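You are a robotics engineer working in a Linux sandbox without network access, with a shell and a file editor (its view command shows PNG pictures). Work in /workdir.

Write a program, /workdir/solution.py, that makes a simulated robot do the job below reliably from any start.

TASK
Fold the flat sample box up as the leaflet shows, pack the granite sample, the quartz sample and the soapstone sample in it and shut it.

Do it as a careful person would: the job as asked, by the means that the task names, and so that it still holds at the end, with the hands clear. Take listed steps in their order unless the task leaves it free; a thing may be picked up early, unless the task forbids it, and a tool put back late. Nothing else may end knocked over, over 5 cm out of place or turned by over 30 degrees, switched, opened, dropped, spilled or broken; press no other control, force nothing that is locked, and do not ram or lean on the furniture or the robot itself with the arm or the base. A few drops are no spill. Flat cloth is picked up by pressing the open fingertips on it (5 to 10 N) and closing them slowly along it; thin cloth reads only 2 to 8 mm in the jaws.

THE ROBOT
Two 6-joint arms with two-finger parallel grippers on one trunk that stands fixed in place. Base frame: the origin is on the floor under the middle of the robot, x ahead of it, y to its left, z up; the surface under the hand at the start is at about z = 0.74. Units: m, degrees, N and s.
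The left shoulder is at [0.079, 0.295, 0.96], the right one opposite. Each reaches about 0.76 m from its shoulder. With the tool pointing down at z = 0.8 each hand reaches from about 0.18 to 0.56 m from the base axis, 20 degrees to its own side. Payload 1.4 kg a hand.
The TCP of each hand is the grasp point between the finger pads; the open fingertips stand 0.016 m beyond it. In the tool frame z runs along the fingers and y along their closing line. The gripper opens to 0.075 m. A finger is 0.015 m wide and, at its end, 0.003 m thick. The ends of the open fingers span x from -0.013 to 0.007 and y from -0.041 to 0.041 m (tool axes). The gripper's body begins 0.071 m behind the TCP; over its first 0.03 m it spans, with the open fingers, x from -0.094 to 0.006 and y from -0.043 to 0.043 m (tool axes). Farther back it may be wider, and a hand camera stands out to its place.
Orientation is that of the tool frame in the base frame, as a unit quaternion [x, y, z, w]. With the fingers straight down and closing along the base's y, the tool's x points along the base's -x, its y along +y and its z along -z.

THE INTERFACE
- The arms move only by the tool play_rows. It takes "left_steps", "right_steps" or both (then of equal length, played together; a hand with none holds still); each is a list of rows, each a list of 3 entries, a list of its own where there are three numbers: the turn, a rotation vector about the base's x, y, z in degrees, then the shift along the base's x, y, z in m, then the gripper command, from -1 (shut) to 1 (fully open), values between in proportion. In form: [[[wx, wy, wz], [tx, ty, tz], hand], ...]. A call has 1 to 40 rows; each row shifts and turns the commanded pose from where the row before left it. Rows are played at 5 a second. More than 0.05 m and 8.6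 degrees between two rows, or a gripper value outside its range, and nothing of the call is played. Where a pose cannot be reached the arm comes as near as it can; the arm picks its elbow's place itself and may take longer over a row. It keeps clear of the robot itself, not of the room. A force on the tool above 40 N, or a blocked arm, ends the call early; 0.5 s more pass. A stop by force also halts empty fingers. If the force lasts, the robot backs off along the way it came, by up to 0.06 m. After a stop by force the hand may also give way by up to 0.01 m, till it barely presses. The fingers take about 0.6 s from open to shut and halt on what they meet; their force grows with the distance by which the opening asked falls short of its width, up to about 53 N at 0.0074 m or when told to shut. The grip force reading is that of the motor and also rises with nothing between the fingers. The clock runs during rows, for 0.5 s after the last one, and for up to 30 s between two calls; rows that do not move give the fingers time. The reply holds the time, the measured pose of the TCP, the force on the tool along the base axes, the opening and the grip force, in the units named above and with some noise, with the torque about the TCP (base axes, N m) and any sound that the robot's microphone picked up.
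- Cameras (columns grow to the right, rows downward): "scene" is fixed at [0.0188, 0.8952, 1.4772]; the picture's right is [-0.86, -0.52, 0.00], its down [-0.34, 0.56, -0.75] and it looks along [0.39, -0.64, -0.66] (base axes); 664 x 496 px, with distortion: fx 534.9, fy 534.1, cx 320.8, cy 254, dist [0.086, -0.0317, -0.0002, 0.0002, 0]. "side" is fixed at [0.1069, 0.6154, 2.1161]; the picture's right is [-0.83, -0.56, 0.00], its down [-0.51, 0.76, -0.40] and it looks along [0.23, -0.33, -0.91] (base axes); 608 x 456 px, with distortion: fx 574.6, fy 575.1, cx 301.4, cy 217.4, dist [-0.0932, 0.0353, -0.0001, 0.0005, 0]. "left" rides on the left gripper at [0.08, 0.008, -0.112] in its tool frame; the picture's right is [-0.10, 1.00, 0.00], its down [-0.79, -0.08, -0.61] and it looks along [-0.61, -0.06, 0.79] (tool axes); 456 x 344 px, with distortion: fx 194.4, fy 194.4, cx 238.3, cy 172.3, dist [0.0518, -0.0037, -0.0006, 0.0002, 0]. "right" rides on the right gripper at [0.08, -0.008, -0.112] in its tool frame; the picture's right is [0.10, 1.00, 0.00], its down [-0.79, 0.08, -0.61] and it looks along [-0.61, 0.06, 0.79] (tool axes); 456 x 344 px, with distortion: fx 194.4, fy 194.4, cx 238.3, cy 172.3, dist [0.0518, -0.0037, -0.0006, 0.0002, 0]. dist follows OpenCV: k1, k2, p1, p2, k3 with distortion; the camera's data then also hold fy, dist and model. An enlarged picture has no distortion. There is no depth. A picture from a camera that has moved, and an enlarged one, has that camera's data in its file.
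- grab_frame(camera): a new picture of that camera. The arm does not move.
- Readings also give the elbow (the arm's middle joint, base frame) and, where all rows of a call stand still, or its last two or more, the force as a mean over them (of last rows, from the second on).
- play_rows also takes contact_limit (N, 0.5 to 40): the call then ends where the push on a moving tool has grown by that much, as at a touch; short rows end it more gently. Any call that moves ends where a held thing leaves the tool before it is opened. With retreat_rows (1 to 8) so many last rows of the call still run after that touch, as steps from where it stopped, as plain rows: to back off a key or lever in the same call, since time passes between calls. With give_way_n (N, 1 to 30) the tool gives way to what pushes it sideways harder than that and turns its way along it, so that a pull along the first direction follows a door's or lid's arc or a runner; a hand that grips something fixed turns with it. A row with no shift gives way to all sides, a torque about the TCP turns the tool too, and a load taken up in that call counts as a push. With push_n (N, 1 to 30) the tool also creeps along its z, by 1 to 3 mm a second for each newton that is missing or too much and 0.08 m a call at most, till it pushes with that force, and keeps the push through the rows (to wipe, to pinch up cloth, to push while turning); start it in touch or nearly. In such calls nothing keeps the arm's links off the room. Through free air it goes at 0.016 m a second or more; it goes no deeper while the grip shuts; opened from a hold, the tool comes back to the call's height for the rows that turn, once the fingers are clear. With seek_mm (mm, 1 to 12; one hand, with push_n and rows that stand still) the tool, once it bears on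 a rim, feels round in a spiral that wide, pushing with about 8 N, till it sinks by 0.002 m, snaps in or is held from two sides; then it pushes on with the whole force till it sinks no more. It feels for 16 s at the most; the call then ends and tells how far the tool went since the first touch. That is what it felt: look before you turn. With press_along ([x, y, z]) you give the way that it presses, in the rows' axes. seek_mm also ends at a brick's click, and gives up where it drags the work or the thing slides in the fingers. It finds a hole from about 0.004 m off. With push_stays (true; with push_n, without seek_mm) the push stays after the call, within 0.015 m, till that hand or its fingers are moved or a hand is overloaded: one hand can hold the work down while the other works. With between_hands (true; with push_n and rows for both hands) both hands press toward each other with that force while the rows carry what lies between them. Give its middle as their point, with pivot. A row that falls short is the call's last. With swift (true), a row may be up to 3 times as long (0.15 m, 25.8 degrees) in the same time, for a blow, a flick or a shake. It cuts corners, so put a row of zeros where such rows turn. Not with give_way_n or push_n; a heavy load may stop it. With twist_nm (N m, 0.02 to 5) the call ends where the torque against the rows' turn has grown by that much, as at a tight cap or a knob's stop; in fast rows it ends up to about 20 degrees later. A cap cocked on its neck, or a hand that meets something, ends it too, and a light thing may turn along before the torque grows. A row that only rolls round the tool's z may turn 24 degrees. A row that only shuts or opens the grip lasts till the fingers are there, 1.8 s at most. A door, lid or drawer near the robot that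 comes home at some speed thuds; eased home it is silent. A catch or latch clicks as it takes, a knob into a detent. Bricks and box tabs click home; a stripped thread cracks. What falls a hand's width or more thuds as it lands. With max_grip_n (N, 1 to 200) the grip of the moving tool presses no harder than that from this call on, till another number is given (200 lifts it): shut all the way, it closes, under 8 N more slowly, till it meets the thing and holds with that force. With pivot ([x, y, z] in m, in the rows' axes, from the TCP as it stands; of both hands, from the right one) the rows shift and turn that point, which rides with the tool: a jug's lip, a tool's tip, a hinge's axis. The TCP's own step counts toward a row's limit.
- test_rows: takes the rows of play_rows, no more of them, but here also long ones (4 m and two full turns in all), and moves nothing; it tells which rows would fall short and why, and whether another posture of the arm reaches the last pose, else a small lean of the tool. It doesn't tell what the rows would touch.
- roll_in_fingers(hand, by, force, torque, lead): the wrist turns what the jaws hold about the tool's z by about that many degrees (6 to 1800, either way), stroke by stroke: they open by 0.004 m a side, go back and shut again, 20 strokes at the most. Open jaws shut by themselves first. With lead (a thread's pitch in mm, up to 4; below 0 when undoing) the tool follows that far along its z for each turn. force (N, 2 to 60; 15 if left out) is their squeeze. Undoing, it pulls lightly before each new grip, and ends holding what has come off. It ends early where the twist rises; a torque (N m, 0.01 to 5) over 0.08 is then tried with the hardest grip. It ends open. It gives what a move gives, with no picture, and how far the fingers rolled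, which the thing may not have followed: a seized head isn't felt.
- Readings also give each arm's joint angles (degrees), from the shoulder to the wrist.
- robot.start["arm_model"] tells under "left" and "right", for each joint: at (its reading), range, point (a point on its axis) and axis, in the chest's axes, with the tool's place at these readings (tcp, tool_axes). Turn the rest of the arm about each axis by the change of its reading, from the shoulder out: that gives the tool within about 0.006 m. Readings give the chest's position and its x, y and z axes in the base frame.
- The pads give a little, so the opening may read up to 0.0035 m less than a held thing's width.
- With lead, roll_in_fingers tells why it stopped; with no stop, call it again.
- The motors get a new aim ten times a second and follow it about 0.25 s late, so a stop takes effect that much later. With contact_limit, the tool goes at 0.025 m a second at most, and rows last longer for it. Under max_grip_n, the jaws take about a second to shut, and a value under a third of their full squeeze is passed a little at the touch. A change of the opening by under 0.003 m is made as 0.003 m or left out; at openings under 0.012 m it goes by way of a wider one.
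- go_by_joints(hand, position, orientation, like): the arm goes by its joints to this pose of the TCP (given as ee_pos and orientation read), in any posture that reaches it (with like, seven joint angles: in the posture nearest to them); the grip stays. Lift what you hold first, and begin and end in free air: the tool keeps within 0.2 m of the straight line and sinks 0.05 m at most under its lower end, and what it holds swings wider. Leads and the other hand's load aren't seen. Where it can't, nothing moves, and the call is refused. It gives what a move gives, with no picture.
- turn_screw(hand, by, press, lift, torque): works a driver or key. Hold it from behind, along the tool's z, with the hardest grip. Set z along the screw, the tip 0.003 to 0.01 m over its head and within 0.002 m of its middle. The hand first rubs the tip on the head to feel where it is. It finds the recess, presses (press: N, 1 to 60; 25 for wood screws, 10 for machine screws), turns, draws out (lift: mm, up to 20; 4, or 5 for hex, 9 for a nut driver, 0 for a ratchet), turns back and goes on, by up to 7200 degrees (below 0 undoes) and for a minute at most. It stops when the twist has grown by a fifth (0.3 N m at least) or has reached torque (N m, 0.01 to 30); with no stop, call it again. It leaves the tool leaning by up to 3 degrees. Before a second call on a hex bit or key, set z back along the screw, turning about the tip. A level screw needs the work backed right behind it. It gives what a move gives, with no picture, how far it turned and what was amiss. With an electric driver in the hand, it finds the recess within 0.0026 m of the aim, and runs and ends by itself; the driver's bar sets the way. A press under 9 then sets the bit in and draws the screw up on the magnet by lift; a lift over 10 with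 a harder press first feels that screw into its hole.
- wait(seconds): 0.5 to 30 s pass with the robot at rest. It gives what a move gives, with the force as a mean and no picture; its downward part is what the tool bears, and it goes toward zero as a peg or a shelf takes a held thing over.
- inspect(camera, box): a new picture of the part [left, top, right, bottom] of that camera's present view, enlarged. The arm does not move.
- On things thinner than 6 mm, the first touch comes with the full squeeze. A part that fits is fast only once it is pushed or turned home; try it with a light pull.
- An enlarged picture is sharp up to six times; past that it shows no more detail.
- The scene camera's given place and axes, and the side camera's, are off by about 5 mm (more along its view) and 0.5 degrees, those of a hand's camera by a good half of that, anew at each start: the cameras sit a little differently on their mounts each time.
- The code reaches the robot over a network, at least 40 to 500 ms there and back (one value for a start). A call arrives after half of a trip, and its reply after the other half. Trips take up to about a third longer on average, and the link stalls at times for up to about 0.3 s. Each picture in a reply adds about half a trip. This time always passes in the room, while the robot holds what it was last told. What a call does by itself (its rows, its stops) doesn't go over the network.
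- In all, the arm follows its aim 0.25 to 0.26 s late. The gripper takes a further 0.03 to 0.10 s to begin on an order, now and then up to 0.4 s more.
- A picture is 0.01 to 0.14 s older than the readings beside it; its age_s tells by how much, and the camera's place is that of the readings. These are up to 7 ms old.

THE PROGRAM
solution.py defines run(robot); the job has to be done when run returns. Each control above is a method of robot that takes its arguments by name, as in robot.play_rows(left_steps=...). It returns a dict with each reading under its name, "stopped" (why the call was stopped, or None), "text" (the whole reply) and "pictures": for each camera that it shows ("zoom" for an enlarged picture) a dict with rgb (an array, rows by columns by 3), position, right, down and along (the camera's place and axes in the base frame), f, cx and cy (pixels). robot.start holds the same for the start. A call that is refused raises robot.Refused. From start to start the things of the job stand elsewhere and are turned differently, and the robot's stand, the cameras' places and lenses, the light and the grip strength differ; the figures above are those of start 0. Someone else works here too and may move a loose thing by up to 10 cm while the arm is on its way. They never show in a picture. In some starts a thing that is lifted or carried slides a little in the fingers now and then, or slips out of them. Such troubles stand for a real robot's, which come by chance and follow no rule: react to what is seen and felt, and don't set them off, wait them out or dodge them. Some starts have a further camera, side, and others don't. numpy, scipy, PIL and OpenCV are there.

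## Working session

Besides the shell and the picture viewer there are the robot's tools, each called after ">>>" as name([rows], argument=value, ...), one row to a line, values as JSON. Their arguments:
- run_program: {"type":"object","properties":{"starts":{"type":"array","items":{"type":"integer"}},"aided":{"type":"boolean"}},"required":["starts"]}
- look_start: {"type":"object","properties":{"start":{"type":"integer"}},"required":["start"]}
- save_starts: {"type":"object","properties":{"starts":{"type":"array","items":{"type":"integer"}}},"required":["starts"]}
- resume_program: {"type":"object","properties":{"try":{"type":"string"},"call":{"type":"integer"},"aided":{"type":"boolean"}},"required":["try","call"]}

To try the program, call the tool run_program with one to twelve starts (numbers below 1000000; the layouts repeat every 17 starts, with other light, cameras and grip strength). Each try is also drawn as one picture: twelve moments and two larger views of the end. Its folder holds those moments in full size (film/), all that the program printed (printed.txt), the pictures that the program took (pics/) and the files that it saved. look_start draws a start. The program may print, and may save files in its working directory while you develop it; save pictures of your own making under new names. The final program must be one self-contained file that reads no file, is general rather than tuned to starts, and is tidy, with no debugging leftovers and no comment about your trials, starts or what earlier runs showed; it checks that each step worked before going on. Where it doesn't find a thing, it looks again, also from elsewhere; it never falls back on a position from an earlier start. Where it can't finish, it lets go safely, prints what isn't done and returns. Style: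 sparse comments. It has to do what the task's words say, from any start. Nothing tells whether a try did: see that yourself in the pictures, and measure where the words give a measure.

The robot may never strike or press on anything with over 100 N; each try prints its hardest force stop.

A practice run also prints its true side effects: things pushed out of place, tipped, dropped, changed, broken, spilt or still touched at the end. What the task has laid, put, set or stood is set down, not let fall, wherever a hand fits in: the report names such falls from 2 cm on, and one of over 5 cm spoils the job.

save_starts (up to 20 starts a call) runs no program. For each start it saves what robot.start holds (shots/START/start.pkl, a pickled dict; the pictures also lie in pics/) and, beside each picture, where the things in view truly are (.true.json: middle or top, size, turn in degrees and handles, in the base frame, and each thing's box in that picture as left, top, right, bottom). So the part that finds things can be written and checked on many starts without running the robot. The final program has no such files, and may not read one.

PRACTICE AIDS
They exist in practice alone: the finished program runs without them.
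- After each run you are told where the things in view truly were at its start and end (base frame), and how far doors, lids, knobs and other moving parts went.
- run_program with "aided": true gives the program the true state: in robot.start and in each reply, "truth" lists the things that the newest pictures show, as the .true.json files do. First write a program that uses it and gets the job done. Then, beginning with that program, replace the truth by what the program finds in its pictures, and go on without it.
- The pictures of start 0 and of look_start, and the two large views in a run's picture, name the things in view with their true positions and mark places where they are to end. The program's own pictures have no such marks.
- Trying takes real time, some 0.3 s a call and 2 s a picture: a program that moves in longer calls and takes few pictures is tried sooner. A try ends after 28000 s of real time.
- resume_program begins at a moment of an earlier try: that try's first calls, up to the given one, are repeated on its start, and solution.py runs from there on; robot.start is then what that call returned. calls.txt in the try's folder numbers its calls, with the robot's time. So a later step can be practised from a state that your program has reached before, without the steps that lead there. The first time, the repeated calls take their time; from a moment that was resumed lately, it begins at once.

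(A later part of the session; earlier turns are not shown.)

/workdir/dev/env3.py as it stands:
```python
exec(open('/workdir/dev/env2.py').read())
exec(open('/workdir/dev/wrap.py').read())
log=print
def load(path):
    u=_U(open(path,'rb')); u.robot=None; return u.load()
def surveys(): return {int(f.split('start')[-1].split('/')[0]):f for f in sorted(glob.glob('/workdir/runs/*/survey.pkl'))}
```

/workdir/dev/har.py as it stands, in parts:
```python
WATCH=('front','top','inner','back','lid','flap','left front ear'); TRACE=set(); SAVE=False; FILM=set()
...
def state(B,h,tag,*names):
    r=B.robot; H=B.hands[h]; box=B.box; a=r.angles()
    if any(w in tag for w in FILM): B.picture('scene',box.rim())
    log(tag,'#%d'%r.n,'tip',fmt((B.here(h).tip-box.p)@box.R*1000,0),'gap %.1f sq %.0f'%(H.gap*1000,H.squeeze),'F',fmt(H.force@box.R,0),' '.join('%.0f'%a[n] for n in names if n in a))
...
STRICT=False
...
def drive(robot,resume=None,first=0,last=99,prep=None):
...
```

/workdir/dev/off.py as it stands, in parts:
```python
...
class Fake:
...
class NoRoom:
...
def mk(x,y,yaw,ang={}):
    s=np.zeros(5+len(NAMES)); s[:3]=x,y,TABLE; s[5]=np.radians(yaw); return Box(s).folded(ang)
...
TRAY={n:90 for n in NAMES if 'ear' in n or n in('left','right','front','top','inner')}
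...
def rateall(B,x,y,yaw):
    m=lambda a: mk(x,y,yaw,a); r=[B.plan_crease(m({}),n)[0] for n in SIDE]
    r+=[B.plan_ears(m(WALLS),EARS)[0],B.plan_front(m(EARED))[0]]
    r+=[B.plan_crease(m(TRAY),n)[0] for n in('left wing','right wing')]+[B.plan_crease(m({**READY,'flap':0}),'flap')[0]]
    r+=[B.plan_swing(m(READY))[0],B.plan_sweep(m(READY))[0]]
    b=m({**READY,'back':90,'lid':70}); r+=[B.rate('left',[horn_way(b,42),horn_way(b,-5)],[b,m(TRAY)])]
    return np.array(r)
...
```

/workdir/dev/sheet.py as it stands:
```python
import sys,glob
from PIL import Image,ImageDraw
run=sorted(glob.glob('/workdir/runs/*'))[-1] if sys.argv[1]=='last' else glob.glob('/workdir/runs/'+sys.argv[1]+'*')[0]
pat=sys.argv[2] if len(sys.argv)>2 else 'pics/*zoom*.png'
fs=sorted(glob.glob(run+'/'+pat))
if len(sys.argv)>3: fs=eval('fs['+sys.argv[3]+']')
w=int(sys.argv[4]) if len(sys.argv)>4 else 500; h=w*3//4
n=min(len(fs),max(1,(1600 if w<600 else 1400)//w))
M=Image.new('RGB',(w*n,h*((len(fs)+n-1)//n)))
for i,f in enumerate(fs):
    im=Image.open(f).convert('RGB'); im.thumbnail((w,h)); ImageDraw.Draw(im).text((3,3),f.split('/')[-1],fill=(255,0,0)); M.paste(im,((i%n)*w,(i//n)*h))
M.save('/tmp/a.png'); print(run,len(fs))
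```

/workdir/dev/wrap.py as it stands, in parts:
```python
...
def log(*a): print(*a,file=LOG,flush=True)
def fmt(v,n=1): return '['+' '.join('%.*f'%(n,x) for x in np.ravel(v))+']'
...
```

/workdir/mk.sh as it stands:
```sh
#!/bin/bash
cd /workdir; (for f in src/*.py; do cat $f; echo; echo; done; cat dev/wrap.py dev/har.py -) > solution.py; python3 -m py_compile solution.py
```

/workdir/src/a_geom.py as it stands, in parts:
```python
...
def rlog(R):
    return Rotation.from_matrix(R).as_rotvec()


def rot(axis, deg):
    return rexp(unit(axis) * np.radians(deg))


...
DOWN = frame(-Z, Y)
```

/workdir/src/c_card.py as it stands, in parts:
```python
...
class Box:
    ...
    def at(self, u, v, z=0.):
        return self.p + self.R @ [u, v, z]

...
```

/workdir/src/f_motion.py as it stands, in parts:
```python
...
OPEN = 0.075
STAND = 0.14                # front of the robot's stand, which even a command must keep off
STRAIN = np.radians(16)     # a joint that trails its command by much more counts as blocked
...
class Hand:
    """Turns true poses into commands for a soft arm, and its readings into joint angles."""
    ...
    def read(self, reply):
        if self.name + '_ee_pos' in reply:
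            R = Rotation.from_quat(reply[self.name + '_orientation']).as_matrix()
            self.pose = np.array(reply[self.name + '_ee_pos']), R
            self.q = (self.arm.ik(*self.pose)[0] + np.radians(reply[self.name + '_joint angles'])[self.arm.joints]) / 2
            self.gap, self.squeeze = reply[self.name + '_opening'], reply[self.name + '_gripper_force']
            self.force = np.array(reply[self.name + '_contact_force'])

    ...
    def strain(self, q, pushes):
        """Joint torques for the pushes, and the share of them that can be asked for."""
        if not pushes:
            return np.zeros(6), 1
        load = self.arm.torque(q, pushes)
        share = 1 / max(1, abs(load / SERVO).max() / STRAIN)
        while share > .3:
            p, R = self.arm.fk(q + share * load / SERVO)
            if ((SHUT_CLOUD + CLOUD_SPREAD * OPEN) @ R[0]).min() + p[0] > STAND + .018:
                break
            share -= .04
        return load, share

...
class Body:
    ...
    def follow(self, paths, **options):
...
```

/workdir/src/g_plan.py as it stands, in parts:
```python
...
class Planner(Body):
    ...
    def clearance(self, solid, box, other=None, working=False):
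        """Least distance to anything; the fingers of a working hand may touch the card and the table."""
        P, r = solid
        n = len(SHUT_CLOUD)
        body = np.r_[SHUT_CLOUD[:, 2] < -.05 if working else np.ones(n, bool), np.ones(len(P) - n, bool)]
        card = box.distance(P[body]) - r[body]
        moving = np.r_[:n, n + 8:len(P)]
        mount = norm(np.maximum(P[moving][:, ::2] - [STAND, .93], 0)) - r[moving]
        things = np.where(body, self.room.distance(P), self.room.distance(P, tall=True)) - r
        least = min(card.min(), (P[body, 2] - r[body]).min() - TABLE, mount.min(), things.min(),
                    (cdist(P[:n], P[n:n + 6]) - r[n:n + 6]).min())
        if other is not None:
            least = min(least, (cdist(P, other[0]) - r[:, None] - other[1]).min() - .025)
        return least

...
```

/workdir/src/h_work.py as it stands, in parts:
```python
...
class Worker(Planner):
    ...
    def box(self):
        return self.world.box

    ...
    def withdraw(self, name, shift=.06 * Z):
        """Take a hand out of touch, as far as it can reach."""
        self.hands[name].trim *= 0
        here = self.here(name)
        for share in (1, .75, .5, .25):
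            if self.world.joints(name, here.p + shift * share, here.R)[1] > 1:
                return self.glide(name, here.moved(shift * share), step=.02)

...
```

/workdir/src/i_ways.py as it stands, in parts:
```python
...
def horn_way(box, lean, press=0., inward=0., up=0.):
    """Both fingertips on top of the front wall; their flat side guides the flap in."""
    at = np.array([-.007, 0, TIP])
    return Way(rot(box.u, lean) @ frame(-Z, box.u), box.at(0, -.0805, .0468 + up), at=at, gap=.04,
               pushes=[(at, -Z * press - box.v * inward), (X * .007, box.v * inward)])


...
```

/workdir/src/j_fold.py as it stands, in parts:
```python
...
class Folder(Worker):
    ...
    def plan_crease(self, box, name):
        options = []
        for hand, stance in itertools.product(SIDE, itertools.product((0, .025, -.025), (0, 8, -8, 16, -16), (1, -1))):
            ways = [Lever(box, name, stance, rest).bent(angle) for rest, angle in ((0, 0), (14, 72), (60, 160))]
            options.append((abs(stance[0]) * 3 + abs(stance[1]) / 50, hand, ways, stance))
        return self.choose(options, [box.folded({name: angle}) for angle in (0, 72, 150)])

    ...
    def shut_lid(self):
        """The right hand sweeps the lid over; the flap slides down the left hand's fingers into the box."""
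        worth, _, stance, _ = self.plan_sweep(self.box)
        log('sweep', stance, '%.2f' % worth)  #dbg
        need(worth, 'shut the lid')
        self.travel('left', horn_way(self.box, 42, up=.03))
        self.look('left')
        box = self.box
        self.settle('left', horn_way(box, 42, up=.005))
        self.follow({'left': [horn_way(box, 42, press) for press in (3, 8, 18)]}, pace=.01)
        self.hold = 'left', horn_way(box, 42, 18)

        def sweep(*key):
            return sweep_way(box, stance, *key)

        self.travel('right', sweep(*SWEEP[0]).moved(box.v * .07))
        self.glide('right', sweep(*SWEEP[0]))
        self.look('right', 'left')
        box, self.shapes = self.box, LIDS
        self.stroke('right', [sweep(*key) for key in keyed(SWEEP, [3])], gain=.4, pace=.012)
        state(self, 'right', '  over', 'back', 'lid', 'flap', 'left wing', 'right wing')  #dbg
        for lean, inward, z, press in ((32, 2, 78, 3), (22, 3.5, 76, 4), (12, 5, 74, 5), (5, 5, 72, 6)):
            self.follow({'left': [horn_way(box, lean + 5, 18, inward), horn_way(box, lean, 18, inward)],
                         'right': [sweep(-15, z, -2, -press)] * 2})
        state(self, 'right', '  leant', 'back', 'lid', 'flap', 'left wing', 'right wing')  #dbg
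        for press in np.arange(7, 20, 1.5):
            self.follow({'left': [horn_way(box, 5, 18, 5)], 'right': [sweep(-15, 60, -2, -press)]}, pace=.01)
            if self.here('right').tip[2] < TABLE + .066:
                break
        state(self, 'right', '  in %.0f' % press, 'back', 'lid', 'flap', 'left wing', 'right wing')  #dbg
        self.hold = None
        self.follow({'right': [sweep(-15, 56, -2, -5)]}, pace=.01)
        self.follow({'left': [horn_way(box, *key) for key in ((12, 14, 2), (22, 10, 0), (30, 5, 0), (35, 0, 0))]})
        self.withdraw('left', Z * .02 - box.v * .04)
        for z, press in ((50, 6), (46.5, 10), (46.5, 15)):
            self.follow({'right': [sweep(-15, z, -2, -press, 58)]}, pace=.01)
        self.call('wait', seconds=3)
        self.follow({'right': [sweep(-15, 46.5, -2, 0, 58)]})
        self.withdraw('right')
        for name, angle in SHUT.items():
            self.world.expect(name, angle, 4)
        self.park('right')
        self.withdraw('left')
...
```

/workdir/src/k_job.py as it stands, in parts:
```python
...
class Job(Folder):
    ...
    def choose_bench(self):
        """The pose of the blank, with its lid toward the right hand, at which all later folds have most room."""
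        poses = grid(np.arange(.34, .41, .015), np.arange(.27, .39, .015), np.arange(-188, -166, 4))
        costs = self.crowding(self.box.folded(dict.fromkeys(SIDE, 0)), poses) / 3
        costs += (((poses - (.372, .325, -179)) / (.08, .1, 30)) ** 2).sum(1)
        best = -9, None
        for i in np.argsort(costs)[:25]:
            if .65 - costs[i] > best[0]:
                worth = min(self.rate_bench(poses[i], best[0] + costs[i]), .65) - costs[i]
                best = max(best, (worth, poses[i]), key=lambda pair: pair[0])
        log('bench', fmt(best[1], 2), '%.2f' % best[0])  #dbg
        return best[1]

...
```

View /tmp/a.png

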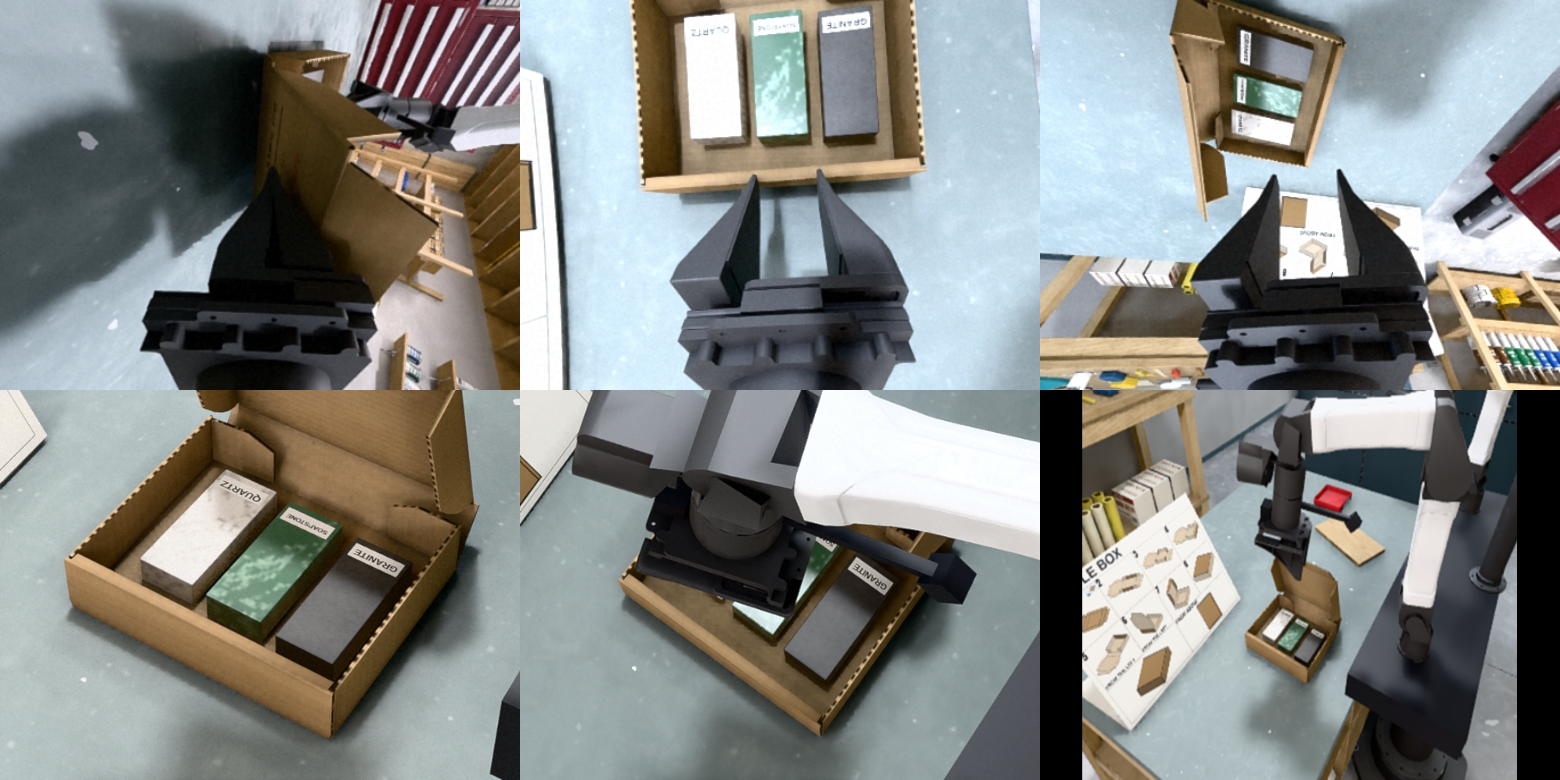

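```bash
cd /workdir; ./lg 056 190 | tail -24;  ./lg 055 190 | tail -20
```

```text
#### 056_start5
lean 32 #746 tips [20.7 -17.8 85.0] [20.7 -17.8 85.0] gap 0.0 sq 40 F [5 11 6] | front=89 top=92 inner=87 back=91 lid=68 flap=65 left=92 lfe=90 lbe=92 lw=92 right=89 rfe=90 rbe=92 rw=97 [397
lean 22 #747 tips [18.8 -19.4 90.5] [18.8 -19.4 90.5] gap 0.0 sq 40 F [7 15 8] | front=89 top=92 inner=87 back=91 lid=66 flap=75 left=92 lfe=90 lbe=92 lw=92 right=89 rfe=90 rbe=92 rw=97 [397
lean 12 #748 tips [17.9 -20.4 94.5] [17.9 -20.4 94.5] gap 0.0 sq 40 F [-1 2 8] | front=89 top=92 inner=87 back=91 lid=66 flap=86 left=92 lfe=90 lbe=92 lw=92 right=89 rfe=90 rbe=92 rw=97 [397
lean 5 #750 tips [18.3 -21.2 94.5] [18.3 -21.2 94.5] gap 0.0 sq 40 F [3 6 10] | front=89 top=92 inner=87 back=91 lid=66 flap=93 left=92 lfe=90 lbe=92 lw=92 right=89 rfe=90 rbe=90 rw=97 [397 
down -7 #751 tips [24.4 -16.6 48.3] [24.4 -16.6 48.3] gap 0.0 sq 40 F [4 9 9] | front=89 top=92 inner=87 back=89 lid=93 flap=87 left=92 lfe=90 lbe=92 lw=92 right=90 rfe=90 rbe=90 rw=97 [397 
== checkpoint in call 752 t 1179.1 | front=89 top=92 inner=87 back=89 lid=93 flap=87 left=92 lfe=90 lbe=92 lw=92 right=90 rfe=90 rbe=90 rw=97
eased #753 tips [24.6 -15.5 46.1] [24.6 -15.5 46.1] gap 0.0 sq 40 F [1 2 5] | front=89 top=92 inner=87 back=89 lid=93 flap=87 left=92 lfe=90 lbe=92 lw=92 right=90 rfe=90 rbe=90 rw=97 [397 36
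leant #754 tips [21.4 -75.5 49.4] [-19.0 -75.6 49.5] gap 40.4 sq 0 F [4 4 2] | front=89 top=92 inner=87 back=89 lid=94 flap=86 left=92 lfe=90 lbe=92 lw=92 right=90 rfe=90 rbe=90 rw=97 [397 3
horn off #756 tips [23.9 -116.1 68.2] [-16.5 -116.1 68.3] gap 40.4 sq 0 F [3 4 1] | front=89 top=92 inner=87 back=89 lid=94 flap=86 left=92 lfe=90 lbe=92 lw=92 right=90 rfe=90 rbe=90 rw=97 [
down 50 #757 tips [24.3 -17.5 48.7] [24.3 -17.5 48.7] gap 0.0 sq 40 F [2 1 5] | front=89 top=92 inner=87 back=89 lid=94 flap=86 left=92 lfe=90 lbe=92 lw=92 right=90 rfe=90 rbe=90 rw=97 [397 
down 46 #758 tips [24.2 -22.1 53.3] [24.2 -22.1 53.3] gap 0.0 sq 40 F [1 4 11] | front=89 top=92 inner=87 back=90 lid=92 flap=88 left=92 lfe=90 lbe=92 lw=92 right=90 rfe=90 rbe=90 rw=97 [397
down 46 #759 tips [24.6 -24.4 57.6] [24.6 -24.4 57.6] gap 0.0 sq 40 F [-1 0 16] | front=89 top=92 inner=87 back=90 lid=92 flap=88 left=92 lfe=90 lbe=92 lw=92 right=90 rfe=90 rbe=90 rw=97 [39
free #763 tips [23.2 -28.7 136.2] [23.2 -28.7 136.2] gap 0.0 sq 40 F [-1 -2 -3] | front=89 top=92 inner=87 back=87 lid=95 flap=84 left=92 lfe=90 lbe=92 lw=92 right=90 rfe=90 rbe=89 rw=97 [39
free #765 tips [24.2 -30.2 140.9] [24.2 -30.2 140.9] gap 0.0 sq 40 F [-1 -0 -1] | front=89 top=92 inner=87 back=87 lid=95 flap=84 left=92 lfe=90 lbe=92 lw=92 right=90 rfe=90 rbe=89 rw=97 [39
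== checkpoint shut call 766 t 1241.8 | front=89 top=92 inner=87 back=87 lid=95 flap=84 left=92 lfe=90 lbe=92 lw=92 right=90 rfe=90 rbe=89 rw=97
#### 055_start5
lean 32 #746 tips [19.0 -78.6 50.2] [-21.3 -79.6 50.0] gap 40.4 sq 0 F [-3 -4 18] | front=89 top=92 inner=87 back=91 lid=68 flap=64 left=92 lfe=90 lbe=92 lw=92 right=89 rfe=90 rbe=92 rw=97 [
lean 22 #747 tips [18.7 -78.4 49.3] [-21.6 -79.5 49.4] gap 40.3 sq 0 F [-4 -4 19] | front=89 top=92 inner=87 back=91 lid=66 flap=75 left=92 lfe=90 lbe=92 lw=92 right=89 rfe=90 rbe=92 rw=97 [
lean 12 #748 tips [18.1 -78.9 48.6] [-22.1 -79.8 48.8] gap 40.3 sq 0 F [-2 -3 20] | front=89 top=92 inner=87 back=91 lid=65 flap=85 left=92 lfe=90 lbe=92 lw=92 right=89 rfe=90 rbe=92 rw=97 [
lean 5 #750 tips [17.6 -78.4 48.0] [-22.7 -79.2 48.5] gap 40.3 sq 0 F [-3 -2 19] | front=89 top=92 inner=87 back=91 lid=65 flap=92 left=92 lfe=90 lbe=92 lw=92 right=89 rfe=90 rbe=92 rw=97 [3
down 74 #751 tips [19.7 -17.6 91.1] [19.7 -17.6 91.1] gap 0.0 sq 40 F [-1 0 6] | front=89 top=92 inner=87 back=91 lid=65 flap=92 left=92 lfe=90 lbe=92 lw=92 right=89 rfe=90 rbe=91 rw=97 [397
down 69 #752 tips [19.3 -18.2 91.3] [19.3 -18.2 91.3] gap 0.0 sq 40 F [2 4 8] | front=89 top=92 inner=87 back=90 lid=67 flap=93 left=92 lfe=90 lbe=92 lw=92 right=89 rfe=90 rbe=90 rw=97 [397 
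down 64 #753 tips [19.7 -19.7 92.6] [19.7 -19.7 92.6] gap 0.0 sq 41 F [7 13 9] | front=89 top=92 inner=87 back=91 lid=67 flap=94 left=92 lfe=90 lbe=92 lw=92 right=89 rfe=90 rbe=90 rw=97 [397
down 60 #754 tips [19.9 -21.1 86.1] [19.9 -21.1 86.1] gap 0.0 sq 40 F [4 9 8] | front=89 top=92 inner=87 back=91 lid=70 flap=98 left=92 lfe=90 lbe=92 lw=92 right=89 rfe=90 rbe=90 rw=97 [397 
horn off #757 tips [19.5 -96.2 79.7] [-20.8 -96.3 80.3] gap 40.3 sq 0 F [1 0 -4] | front=89 top=92 inner=87 back=86 lid=80 flap=-8 left=92 lfe=90 lbe=92 lw=92 right=89 rfe=90 rbe=89 rw=97 [3
down 54 #758 tips [20.5 -19.8 68.2] [20.5 -19.8 68.2] gap 0.0 sq 40 F [-0 1 5] | front=89 top=92 inner=87 back=86 lid=84 flap=-29 left=92 lfe=90 lbe=92 lw=92 right=89 rfe=90 rbe=89 rw=97 [39
   #759 play_rows STOP stopped in row 1 (right hand): the force on the tool passed its limit at 40 N {}
down 48 #759 tips [22.1 -16.3 49.1] [22.1 -16.3 49.1] gap 0.0 sq 40 F [-2 -3 0] | front=89 top=92 inner=87 back=88 lid=90 flap=-6 left=92 lfe=90 lbe=92 lw=92 right=89 rfe=90 rbe=89 rw=96 [39
down 46 #760 tips [24.4 -18.6 60.3] [24.4 -18.6 60.3] gap 0.0 sq 40 F [2 1 16] | front=89 top=92 inner=87 back=87 lid=93 flap=-25 left=92 lfe=90 lbe=92 lw=92 right=89 rfe=90 rbe=89 rw=96 [39
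free #763 tips [27.6 -13.6 106.2] [27.6 -13.6 106.2] gap 0.0 sq 40 F [3 7 -0] | front=89 top=92 inner=87 back=86 lid=83 flap=-1 left=92 lfe=90 lbe=92 lw=92 right=89 rfe=90 rbe=89 rw=96 [397 
free #765 tips [27.9 -15.5 110.5] [27.9 -15.5 110.5] gap 0.0 sq 40 F [1 0 -2] | front=89 top=92 inner=87 back=86 lid=83 flap=-1 left=92 lfe=90 lbe=92 lw=92 right=89 rfe=90 rbe=89 rw=96 [397 
free #767 tips [28.0 -16.1 112.6] [28.0 -16.1 112.6] gap 0.0 sq 40 F [-0 -0 -1] | front=89 top=92 inner=87 back=86 lid=83 left=92 lfe=90 lbe=92 lw=92 right=89 rfe=90 rbe=89 rw=96 [397 368 74
== checkpoint shut call 768 t 1231.8 | front=89 top=92 inner=87 back=86 lid=83 left=92 lfe=90 lbe=92 lw=92 right=89 rfe=90 rbe=89 rw=96
```

```bash
cd /workdir; ./mk.sh <<'E'
def run(robot):
    H=Hand(robot.start,'left'); p0,R0=H.pose; out=[]
    for y,z,tilt,yaw in [(.14,.73,0,a) for a in (0,-45,-90,45,90,180)]+[(.14,.73,t,0) for t in (-12,12)]+[(.05,.73,0,0),(.25,.73,0,0),(.14,.78,0,0),(.14,.68,0,0),(.14,.73,-12,-90),(.14,.73,12,-90),(.14,.73,-12,90)]:
        R=rot(Y,tilt)@rot(Z,yaw)@DOWN; p=np.array([.33,y,z])
        rows=[[np.degrees(rlog(R@R0.T)).tolist(),(p-p0).tolist(),1.]]+[[[0,0,0],[-.005,0,0],1.]]*38
        try: r=robot.test_rows(left_steps=rows)
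        except robot.Refused as e: log('ref',e); continue
        log(y,z,tilt,yaw,r['text'][:330].replace('\n',' '))
E
```

```text
(no output)
```

>>> run_program(starts=[0])

```text
start 0: the program ran to its end; ended at 3 s after 15 calls; force stops 0; side effects: none; picture: runs/076_start0/film.png
truly, at the start (base frame, m): flat sample box middle [0.327, 0.181, 0.741], turned -100.0 degrees; granite sample middle [0.325, -0.084, 0.764], turned -21.0 degrees; flat sample box inside top [0.329, 0.181, 0.743], turned -100.0 degrees; quartz sample middle [0.396, -0.114, 0.764], turned -26.0 degrees; soapstone sample middle [0.468, -0.145, 0.764], turned -22.0 degrees; stone sample board middle [0.396, -0.114, 0.747], turned -23.0 degrees; flat sample box left side middle [0.348, 0.298, 0.741], turned to 0.0 degrees (shut 90.0, open 0.0); flat sample box back wall middle [0.429, 0.163, 0.741], turned to -0.0 degrees (shut 90.0, open 0.0); flat sample box front wall middle [0.225, 0.2, 0.741], turned to -0.0 degrees (shut 90.0, open 0.0); flat sample box left back ear middle [0.449, 0.28, 0.741], turned to 0.0 degrees (shut 90.0, open 0.0); flat sample box left front ear middle [0.244, 0.316, 0.741], turned to -0.0 degrees (shut 90.0, open 0.0); flat sample box wall top middle [0.201, 0.204, 0.741], turned to -0.0 degrees (shut 90.0, open 0.0); flat sample box right side middle [0.306, 0.065, 0.741], turned to 0.0 degrees (shut 90.0, open 0.0); flat sample box inner wall middle [0.177, 0.208, 0.741], turned to -0.0 degrees (shut 90.0, open 0.0); flat sample box right back ear middle [0.407, 0.047, 0.741], turned to 0.0 degrees (shut 90.0, open 0.0); flat sample box right front ear middle [0.203, 0.084, 0.741], turned to -0.0 degrees (shut 90.0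, open 0.0)
truly, at the end (base frame, m): flat sample box middle [0.327, 0.181, 0.741], turned -100.0 degrees; granite sample middle [0.325, -0.084, 0.764], turned -21.0 degrees; flat sample box inside top [0.329, 0.181, 0.743], turned -100.0 degrees; quartz sample middle [0.396, -0.114, 0.764], turned -26.0 degrees; soapstone sample middle [0.468, -0.145, 0.764], turned -22.0 degrees; stone sample board middle [0.396, -0.114, 0.747], turned -23.0 degrees; flat sample box left side middle [0.348, 0.298, 0.741], turned to 0.0 degrees (shut 90.0, open 0.0); flat sample box back wall middle [0.429, 0.163, 0.741], turned to -0.0 degrees (shut 90.0, open 0.0); flat sample box front wall middle [0.225, 0.2, 0.741], turned to -0.0 degrees (shut 90.0, open 0.0); flat sample box left back ear middle [0.449, 0.28, 0.741], turned to 0.0 degrees (shut 90.0, open 0.0); flat sample box left front ear middle [0.244, 0.316, 0.741], turned to -0.0 degrees (shut 90.0, open 0.0); flat sample box wall top middle [0.201, 0.204, 0.741], turned to -0.0 degrees (shut 90.0, open 0.0); flat sample box right side middle [0.306, 0.065, 0.741], turned to 0.0 degrees (shut 90.0, open 0.0); flat sample box inner wall middle [0.177, 0.208, 0.741], turned to -0.0 degrees (shut 90.0, open 0.0); flat sample box right back ear middle [0.407, 0.047, 0.741], turned to 0.0 degrees (shut 90.0, open 0.0); flat sample box right front ear middle [0.203, 0.084, 0.741], turned to -0.0 degrees (shut 90.0, open 0.0)
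truly, parts that move: flat sample box left side turns from 90 (shut) to 0 (open) degrees: 0 at the start, 0 to 0 on the way, 0 at the end; flat sample box back wall turns from 90 (shut) to 0 (open) degrees: -0 at the start, -0 to -0 on the way, -0 at the end; flat sample box front wall turns from 90 (shut) to 0 (open) degrees: -0 at the start, -0 to -0 on the way, -0 at the end; flat sample box left back ear turns from 90 (shut) to 0 (open) degrees: 0 at the start, 0 to 0 on the way, 0 at the end; flat sample box left front ear turns from 90 (shut) to 0 (open) degrees: -0 at the start, -0 to -0 on the way, -0 at the end; flat sample box wall top turns from 90 (shut) to 0 (open) degrees: -0 at the start, -0 to -0 on the way, -0 at the end; flat sample box right side turns from 90 (shut) to 0 (open) degrees: 0 at the start, 0 to 0 on the way, 0 at the end; flat sample box inner wall turns from 90 (shut) to 0 (open) degrees: -0 at the start, -0 to -0 on the way, -0 at the end
```

```bash
cd /workdir; ./lg "" 300
```

```text
#### 076_start0
0.14 0.73 0 0 left hand would fall short: row 15, 16, 17, 18, 19, 20, 21, 22, 23, 24, 25, 26, 27, 28, 29, 30, 31, 32, 33, 34, 35, 36, 37, 38, 39 (row 15: the arm would meet the robot's body; short by 0.007 m and 0.0 degrees; no clear posture reaches the last pose from here)
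0.14 0.73 0 -45 left hand would fall short: row 21, 22, 23, 24, 25, 26, 27, 28, 29, 30, 31, 32, 33, 34, 35, 36, 37, 38, 39 (row 21: the arm would meet the robot's body; short by 0.006 m and 0.0 degrees; no clear posture reaches the last pose from here)
0.14 0.73 0 -90 left hand would fall short: row 23, 24, 25, 26, 27, 28, 29, 30, 31, 32, 33, 34, 35, 36, 37, 38, 39 (row 23: the arm would meet the robot's body; short by 0.008 m and 0.0 degrees; no clear posture reaches the last pose from here)
0.14 0.73 0 45 left hand would fall short: row 18, 19, 20, 21, 22, 23, 24, 25, 26, 27, 28, 29, 30, 31, 32, 33, 34, 35, 36, 37, 38, 39 (row 18: the arm would meet the robot's body; short by 0.004 m and 0.0 degrees; no clear posture reaches the last pose from here)
0.14 0.73 0 90 left hand would fall short: row 13, 14, 15, 16, 17, 18, 19, 20, 21, 22, 23, 24, 25, 26, 27, 28, 29, 30, 31, 32, 33, 34, 35, 36, 37, 38, 39 (row 13: joint 6 at its end (1 is at the shoulder); short by 0.006 m and 0.0 degrees; no clear posture reaches the last pose from here)
0.14 0.73 0 180 left hand would fall short: row 1, 2, 3, 4, 5, 6, 7, 8, 9, 10, 11, 12, 13, 14, 15, 16, 17, 18, 19, 20, 21, 22, 23, 24, 25, 26, 27, 28, 29, 30, 31, 32, 33, 34, 35, 36, 37, 38, 39 (row 1: joint 6 at its end (1 is at the shoulder); short by 0.033 m and 26.0 degrees; no clear posture rea
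0.14 0.73 -12 0 left hand would fall short: row 10, 11, 12, 13, 14, 15, 16, 17, 18, 19, 20, 21, 22, 23, 24, 25, 26, 27, 28, 29, 30, 31, 32, 33, 34, 35, 36, 37, 38, 39 (row 10: the arm would meet the robot's body; short by 0.005 m and 0.0 degrees; no clear posture reaches the last pose from here)
0.14 0.73 12 0 left hand would fall short: row 22, 23, 24, 25, 26, 27, 28, 29, 30, 31, 32, 33, 34, 35, 36, 37, 38, 39 (row 22: the arm would meet the robot's body; short by 0.007 m and 0.0 degrees; no clear posture reaches the last pose from here; it does with the tool turned by [0.0, 30.0, 0.0] deg
0.05 0.73 0 0 left hand would fall short: row 15, 16, 17, 18, 19, 20, 21, 22, 23, 24, 25, 26, 27, 28, 29, 30, 31, 32, 33, 34, 35, 36, 37, 38, 39 (row 15: the arm would meet the robot's body; short by 0.007 m and 0.0 degrees; no clear posture reaches the last pose from here)
0.25 0.73 0 0 left hand would fall short: row 15, 16, 17, 18, 19, 20, 21, 22, 23, 24, 25, 26, 27, 28, 29, 30, 31, 32, 33, 34, 35, 36, 37, 38, 39 (row 15: the arm would meet the robot's body; short by 0.007 m and 0.0 degrees; no clear posture reaches the last pose from here)
0.14 0.78 0 0 left hand would fall short: row 34, 35, 36, 37, 38, 39 (row 34: the arm would meet the robot's body; short by 0.006 m and 0.0 degrees; no clear posture reaches the last pose from here)
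0.14 0.68 0 0 left hand would fall short: row 15, 16, 17, 18, 19, 20, 21, 22, 23, 24, 25, 26, 27, 28, 29, 30, 31, 32, 33, 34, 35, 36, 37, 38, 39 (row 15: the arm would meet the robot's body; short by 0.007 m and 0.0 degrees; no clear posture reaches the last pose from here)
0.14 0.73 -12 -90 left hand would fall short: row 23, 24, 25, 26, 27, 28, 29, 30, 31, 32, 33, 34, 35, 36, 37, 38, 39 (row 23: the arm would meet the robot's body; short by 0.004 m and 0.0 degrees; no clear posture reaches the last pose from here)
0.14 0.73 12 -90 left hand would fall short: row 25, 26, 27, 28, 29, 30, 31, 32, 33, 34, 35, 36, 37, 38, 39 (row 25: the arm would meet the robot's body; short by 0.004 m and 0.0 degrees; no clear posture reaches the last pose from here)
0.14 0.73 -12 90 left hand would fall short: row 7, 8, 9, 10, 11, 12, 13, 14, 15, 16, 17, 18, 19, 20, 21, 22, 23, 24, 25, 26, 27, 28, 29, 30, 31, 32, 33, 34, 35, 36, 37, 38, 39 (row 7: joint 6 at its end (1 is at the shoulder); short by 0.006 m and 0.0 degrees; no clear posture reaches the last pose
```

```bash
cd /workdir; sed -i "s/> STAND + .018:/> STAND + .03:/" src/f_motion.py; cat > /tmp/t.py <<'E'
exec(open('/workdir/dev/off.py').read())
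import time
B=Job(Fake(0)); B.room=NoRoom()
print('ears front lw rw flap swing sweep horn')
for x in (.35,.37,.39,.41):
  for y in (.29,.315,.34):
    for yaw in (-182,-176,-170):
      r=rateall(B,x,y,yaw); st=B.plan_crease(mk(x,y,yaw,TRAY),'right wing')[2]; print(x,y,yaw,fmt(r[2:],1),'%.1f'%r[2:].min(),st)
E
OMP_NUM_THREADS=1 timeout 550 python3 /tmp/t.py
```

```text
ears front lw rw flap swing sweep horn
0.35 0.29 -182 [-0.3 1.0 1.0 0.4 0.9 0.8 1.0 1.0] -0.3 (0.025, -8, -1)
0.35 0.29 -176 [-0.3 1.0 1.0 1.0 0.9 0.8 1.0 1.0] -0.3 (0, 0, -1)
0.35 0.29 -170 [-0.3 1.0 1.0 0.9 0.9 0.7 1.0 1.0] -0.3 (0, 0, -1)
0.35 0.315 -182 [-0.3 1.0 1.0 0.4 0.9 0.8 1.0 1.0] -0.3 (0.025, -8, -1)
0.35 0.315 -176 [-0.3 1.0 1.0 0.9 0.9 0.8 0.9 1.0] -0.3 (0, 0, -1)
0.35 0.315 -170 [-0.3 1.0 1.0 1.0 0.9 0.8 0.8 1.0] -0.3 (0, 0, -1)
0.35 0.34 -182 [-0.3 0.9 1.0 0.4 0.9 0.8 0.9 1.0] -0.3 (0, -16, -1)
0.35 0.34 -176 [-0.3 0.9 1.0 0.9 0.9 0.8 0.8 1.0] -0.3 (0, 0, -1)
0.35 0.34 -170 [-0.3 0.9 1.0 0.9 0.9 0.8 0.8 1.0] -0.3 (0, 0, -1)
0.37 0.29 -182 [0.9 1.0 1.0 0.9 0.9 0.8 1.0 1.0] 0.8 (0, 0, -1)
0.37 0.29 -176 [0.9 1.0 1.0 0.8 0.9 0.8 1.0 1.0] 0.8 (0, 8, -1)
0.37 0.29 -170 [-0.3 1.0 0.9 0.8 0.9 0.7 0.9 1.0] -0.3 (0, 8, -1)
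0.37 0.315 -182 [0.9 0.9 1.0 0.9 0.9 0.8 0.9 1.0] 0.8 (0, 0, -1)
0.37 0.315 -176 [0.9 1.0 1.0 0.9 0.9 0.8 0.8 1.0] 0.8 (0, 0, -1)
0.37 0.315 -170 [-0.3 0.9 1.0 0.8 0.9 0.7 0.8 1.0] -0.3 (0, 8, -1)
0.37 0.34 -182 [0.9 0.9 1.0 0.8 0.9 0.8 0.8 1.0] 0.8 (0, 0, -1)
0.37 0.34 -176 [0.9 0.9 1.0 0.9 0.9 0.8 0.8 1.0] 0.8 (0, 0, -1)
0.37 0.34 -170 [-0.3 0.7 1.0 0.8 0.9 0.8 0.7 1.0] -0.3 (0, 0, -1)
0.39 0.29 -182 [0.9 1.0 1.0 0.8 0.9 0.8 1.0 1.0] 0.8 (0, 8, -1)
0.39 0.29 -176 [0.9 1.0 0.9 0.8 0.9 0.7 0.9 1.0] 0.7 (0.025, 8, -1)
0.39 0.29 -170 [0.9 1.0 0.8 0.7 0.9 0.6 0.8 1.0] 0.6 (0, 16, -1)
0.39 0.315 -182 [0.9 0.9 1.0 0.9 0.9 0.8 0.8 1.0] 0.8 (0, 0, -1)
0.39 0.315 -176 [0.9 0.9 1.0 0.8 0.9 0.8 0.8 1.0] 0.8 (0, 8, -1)
0.39 0.315 -170 [0.9 0.9 0.9 0.8 0.9 0.7 0.7 1.0] 0.7 (0.025, 8, -1)
0.39 0.34 -182 [0.9 0.7 1.0 0.8 0.9 0.8 0.7 0.9] 0.7 (0, 0, -1)
0.39 0.34 -176 [0.9 0.6 1.0 0.8 0.9 0.8 0.7 1.0] 0.6 (0, 8, -1)
0.39 0.34 -170 [0.9 0.3 0.9 0.8 0.9 0.8 0.5 1.0] 0.3 (0, 8, -1)
0.41 0.29 -182 [0.9 0.9 0.9 0.7 0.9 0.8 0.9 1.0] 0.7 (0, 16, -1)
0.41 0.29 -176 [0.9 1.0 0.8 0.7 0.9 0.7 0.8 1.0] 0.7 (0, 16, -1)
0.41 0.29 -170 [0.9 0.9 0.6 0.6 0.9 0.2 0.8 1.0] 0.2 (0, 16, -1)
0.41 0.315 -182 [0.9 0.9 1.0 0.7 0.9 0.8 0.8 1.0] 0.7 (0, 16, -1)
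0.41 0.315 -176 [0.9 0.9 0.8 0.7 0.9 0.7 0.7 1.0] 0.7 (0, 16, -1)
0.41 0.315 -170 [0.9 0.6 0.7 0.7 0.9 0.6 0.7 1.0] 0.6 (0, 16, -1)
0.41 0.34 -182 [0.9 0.4 1.0 0.8 0.9 0.8 0.6 0.7] 0.4 (0.025, 8, 1)
0.41 0.34 -176 [0.9 0.1 0.9 0.7 0.9 0.8 0.4 1.0] 0.1 (0, 16, -1)
0.41 0.34 -170 [0.9 -0.8 0.8 0.7 0.9 0.7 0.4 1.0] -0.8 (0, 16, -1)
```

```bash
cd /workdir; python3 - <<'E'
s=open('src/f_motion.py').read()
s=s.replace("STAND = 0.14                # front of the robot's stand, which even a command must keep off","STAND = 0.165               # how near even a command may come to the robot's stand").replace("> STAND + .03:","> STAND + .005:")
open('src/f_motion.py','w').write(s)
s=open('src/g_plan.py').read()
s=s.replace("[STAND, .93]","[STAND - .005, .89]")
open('src/g_plan.py','w').write(s)
s=open('src/k_job.py').read()
s=s.replace("np.arange(.34, .41, .015)","np.arange(.355, .42, .012)").replace("(.372, .325, -179)","(.383, .318, -178)")
open('src/k_job.py','w').write(s)
s=open('src/i_ways.py').read()
s=s.replace('''box.at(0, -.0805, .0468 + up), at=at, gap=.04,
               pushes=[(at, -Z * press - box.v * inward), (X * .007, box.v * inward)])''','''box.at(0, -.0795, .0468 + up), at=at, gap=.04,
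               pushes=[(at, -Z * press), (X * .007, box.v * inward)])''')
open('src/i_ways.py','w').write(s)
s=open('src/j_fold.py').read()
a=s.index("        for lean, inward, z, press in ((32"); b=s.index("        for z, press in ((50, 6)")
s=s[:a]+'''        state(self, 'left', '  horn', 'lid', 'flap')  #dbg
        for lean, inward, z, press in ((32, 2, 78, 3), (22, 3.5, 76, 4), (12, 4.5, 74, 5), (8, 4.5, 72, 6),
                                       (8, 5, 68, 9), (10, 5, 64, 12), (18, 4, 60, 12), (26, 3, 58, 12)):
            self.follow({'left': [horn_way(box, lean, 24, inward)] * 2, 'right': [sweep(-15, z, -2, -press)] * 2}, pace=.01, turn=4)
            state(self, 'left', '  horn %d' % lean, 'back', 'lid', 'flap')  #dbg
            state(self, 'right', '       ')  #dbg
        self.hold = None
        self.follow({'right': [sweep(-15, 56, -2, -6)]}, pace=.01)
        state(self, 'right', '  eased', 'back', 'lid', 'flap')  #dbg
        self.follow({'left': [horn_way(box, *key) for key in ((28, 14, 1), (32, 6, 0), (35, 0, 0))]})
        self.withdraw('left', Z * .02 - box.v * .04)
        state(self, 'right', '  horn off', 'back', 'lid', 'flap')  #dbg
'''+s[b:]
s=s.replace("for press in (3, 8, 18)]}, pace=.01)\n        self.hold = 'left', horn_way(box, 42, 18)","for press in (3, 8, 18)]}, pace=.01)\n        self.hold = 'left', horn_way(box, 42, 18)\n        state(self, 'left', '  horn set')  #dbg")
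open('src/j_fold.py','w').write(s)
E
./mk.sh <<'E'
SAVE=True; STRICT=True; FILM={'horn set','horn 8','horn 26'}; WATCH=('back','lid','flap','left wing','right wing')
def run(robot): drive(robot,('075',590),7,7)
E
```

```text
(no output)
```

>>> resume_program(try="075_start0", call=590, aided=true)

```text
start 0: the program ran to its end; ended at 1119 s after 48 calls; force stops 0; side effects: none; picture: runs/077_start0/film.png
truly, at the start (base frame, m): flat sample box middle [0.327, 0.181, 0.741], turned -100.0 degrees; granite sample middle [0.325, -0.084, 0.764], turned -21.0 degrees; flat sample box inside top [0.329, 0.181, 0.743], turned -100.0 degrees; quartz sample middle [0.396, -0.114, 0.764], turned -26.0 degrees; soapstone sample middle [0.468, -0.145, 0.764], turned -22.0 degrees; stone sample board middle [0.396, -0.114, 0.747], turned -23.0 degrees; flat sample box left side middle [0.348, 0.298, 0.741], turned to 0.0 degrees (shut 90.0, open 0.0); flat sample box back wall middle [0.429, 0.163, 0.741], turned to -0.0 degrees (shut 90.0, open 0.0); flat sample box front wall middle [0.225, 0.2, 0.741], turned to -0.0 degrees (shut 90.0, open 0.0); flat sample box left back ear middle [0.449, 0.28, 0.741], turned to 0.0 degrees (shut 90.0, open 0.0); flat sample box left front ear middle [0.244, 0.316, 0.741], turned to -0.0 degrees (shut 90.0, open 0.0); flat sample box wall top middle [0.201, 0.204, 0.741], turned to -0.0 degrees (shut 90.0, open 0.0); flat sample box right side middle [0.306, 0.065, 0.741], turned to 0.0 degrees (shut 90.0, open 0.0); flat sample box inner wall middle [0.177, 0.208, 0.741], turned to -0.0 degrees (shut 90.0, open 0.0); flat sample box right back ear middle [0.407, 0.047, 0.741], turned to 0.0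 degrees (shut 90.0, open 0.0); flat sample box right front ear middle [0.203, 0.084, 0.741], turned to -0.0 degrees (shut 90.0, open 0.0)
truly, at the end (base frame, m): flat sample box middle [0.361, 0.339, 0.741], turned 179.0 degrees; granite sample middle [0.303, 0.339, 0.753], turned -2.0 degrees; flat sample box inside top [0.361, 0.338, 0.743], turned 179.0 degrees; quartz sample middle [0.411, 0.33, 0.753], turned -2.0 degrees; soapstone sample middle [0.357, 0.333, 0.753], turned -2.0 degrees; flat sample box right front ear middle [0.293, 0.42, 0.763], turned to 89.5 degrees (shut 90.0, open 0.0); flat sample box lid flap middle [0.359, 0.287, 0.936], turned to 14.1 degrees (shut 90.0, open 0.0); flat sample box wall top middle [0.363, 0.418, 0.784], turned to 93.7 degrees (shut 90.0, open 0.0); flat sample box right lid wing middle [0.268, 0.274, 0.847], turned to 94.9 degrees (shut 90.0, open 0.0); flat sample box right side middle [0.264, 0.342, 0.763], turned to 89.6 degrees (shut 90.0, open 0.0); flat sample box front wall middle [0.363, 0.421, 0.763], turned to 89.3 degrees (shut 90.0, open 0.0); flat sample box inner wall middle [0.362, 0.414, 0.763], turned to 85.3 degrees (shut 90.0, open 0.0); flat sample box lid middle [0.358, 0.255, 0.849], turned to 54.9 degrees (shut 90.0, open 0.0); scrap tray middle [0.55, -0.295, 0.753], turned -90.0 degrees; stone sample board middle [0.396, -0.114, 0.747], turned -23.0 degrees; flat sample box right back ear middle [0.286, 0.262, 0.763], turned to 88.1 degrees (shut 90.0, open 0.0)
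truly, parts that move: flat sample box left side turns from 90 (shut) to 0 (open) degrees: 0 at the start, 0 to 89.7 on the way, 89.7 at the end; flat sample box back wall turns from 90 (shut) to 0 (open) degrees: -0 at the start, -0 to 90.7 on the way, 52.7 at the end; flat sample box front wall turns from 90 (shut) to 0 (open) degrees: -0 at the start, -0 to 90.1 on the way, 89.3 at the end; flat sample box left back ear turns from 90 (shut) to 0 (open) degrees: 0 at the start, 0 to 92.3 on the way, 86.7 at the end; flat sample box left front ear turns from 90 (shut) to 0 (open) degrees: -0 at the start, -0 to -0 on the way, -0 at the end; flat sample box wall top turns from 90 (shut) to 0 (open) degrees: -0 at the start, -0 to 93.9 on the way, 93.7 at the end; flat sample box right side turns from 90 (shut) to 0 (open) degrees: 0 at the start, 0 to 89.7 on the way, 89.6 at the end; flat sample box inner wall turns from 90 (shut) to 0 (open) degrees: -0 at the start, -0 to 85.3 on the way, 85.3 at the end
DONE
```

```bash
cd /workdir; ./lg "" 170 | sed 's/OFF top=-*[0-9]* inner=[0-9]*//'
```

```text
#### 077_start0
sweep (0.04, 0, 1) 0.94
   relax #591 left [-0.7 -1.8 1.2 -1.5 -0.5 0.4]
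  look #592 le 0.42 [-6 -1 -0]    flap=-5 rw=5
  horn set #598 tip [-3 -80 49] gap 40.3 sq 0 F [1 -1 19] 
  look #602 rile 0.56 [-2 0 -1]    flap=-6 rw=5
  over #611 tip [41 -11 81] gap 0.0 sq 27 F [3 10 2] 91 68 50 94 95
  horn #611 tip [2 -78 49] gap 40.3 sq 0 F [-3 -3 19] 68 50
  horn 32 #612 tip [2 -80 49] gap 40.3 sq 0 F [1 -6 22] 91 70 52
        #612 tip [41 -15 80] gap 0.0 sq 28 F [-1 2 4] 
  horn 22 #613 tip [2 -81 47] gap 40.3 sq 0 F [0 -8 23] 91 68 64
        #613 tip [41 -14 85] gap 0.0 sq 28 F [1 7 6] 
  horn 12 #614 tip [3 -81 46] gap 40.3 sq 0 F [-1 -9 23] 91 66 75
        #614 tip [41 -13 89] gap 0.0 sq 28 F [-2 6 10] 
  horn 8 #616 tip [3 -82 46] gap 40.3 sq 0 F [0 -9 23] 91 65 80
        #616 tip [41 -13 90] gap 0.0 sq 28 F [2 11 9] 
  horn 8 #618 tip [3 -81 46] gap 40.3 sq 0 F [2 -8 23] 91 67 85
        #618 tip [41 -15 91] gap 0.0 sq 28 F [0 8 15] 
  horn 10 #619 tip [2 -81 46] gap 40.3 sq 0 F [3 -6 23] 91 68 82
        #619 tip [42 -17 94] gap 0.0 sq 28 F [1 10 19] 
  horn 18 #620 tip [0 -82 47] gap 40.3 sq 0 F [3 -5 23] 91 68 76
        #620 tip [41 -18 93] gap 0.0 sq 28 F [2 12 18] 
  horn 26 #622 tip [1 -80 47] gap 40.3 sq 0 F [3 -3 23] 90 70 70
        #622 tip [41 -18 91] gap 0.0 sq 28 F [1 8 17] 
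  eased #623 tip [39 -16 85] gap 0.0 sq 27 F [1 10 9] 91 70 70
  horn off #625 tip [40 -15 56] gap 0.0 sq 27 F [1 5 5] 90 86 34
   relax #632 right [-0.6 -0.5 0.8 -0.1 0.4 -0.7]
   relax #634 left [-0.9 -0.9 -1.4 0.3 -1.3 -1.8]
  look #637 lescsi 0.48 [-4 -1 -1] 93/53 87/55 sc 155 136 [88 93]  back=40 lid=32 flap=70 rw=-5
   relax #638 left [-0.8 -0.9 -1.9 1.2 -1.6 -0.1]
== checkpoint 7 shut the lid (104s) call 638 t 1119.1 | front=89 top=94 inner=85 back=53 lid=55 flap=14 left=90 lfe=90 lbe=87 lw=94 right=90 rfe=90 rbe=88 rw=95
end front=89 top=94 inner=85 back=53 lid=55 flap=14 left=90 lfe=90 lbe=87 lw=94 right=90 rfe=90 rbe=88 rw=95
```

```bash
cd /workdir; ls runs/077_start0/pics; python3 dev/sheet.py last 'pics/*zoom*.png' ':4' 760
```

```text
653_zoom.json
653_zoom.png
655_left.json
655_left.png
661_zoom.json
661_zoom.png
664_right.json
664_right.png
665_left.json
665_left.png
679_zoom.json
679_zoom.png
681_zoom.json
681_zoom.png
685_zoom.json
685_zoom.png
699_left.json
699_left.png
700_zoom.json
700_zoom.png
701_zoom.json
701_zoom.png
/workdir/runs/077_start0 4
```

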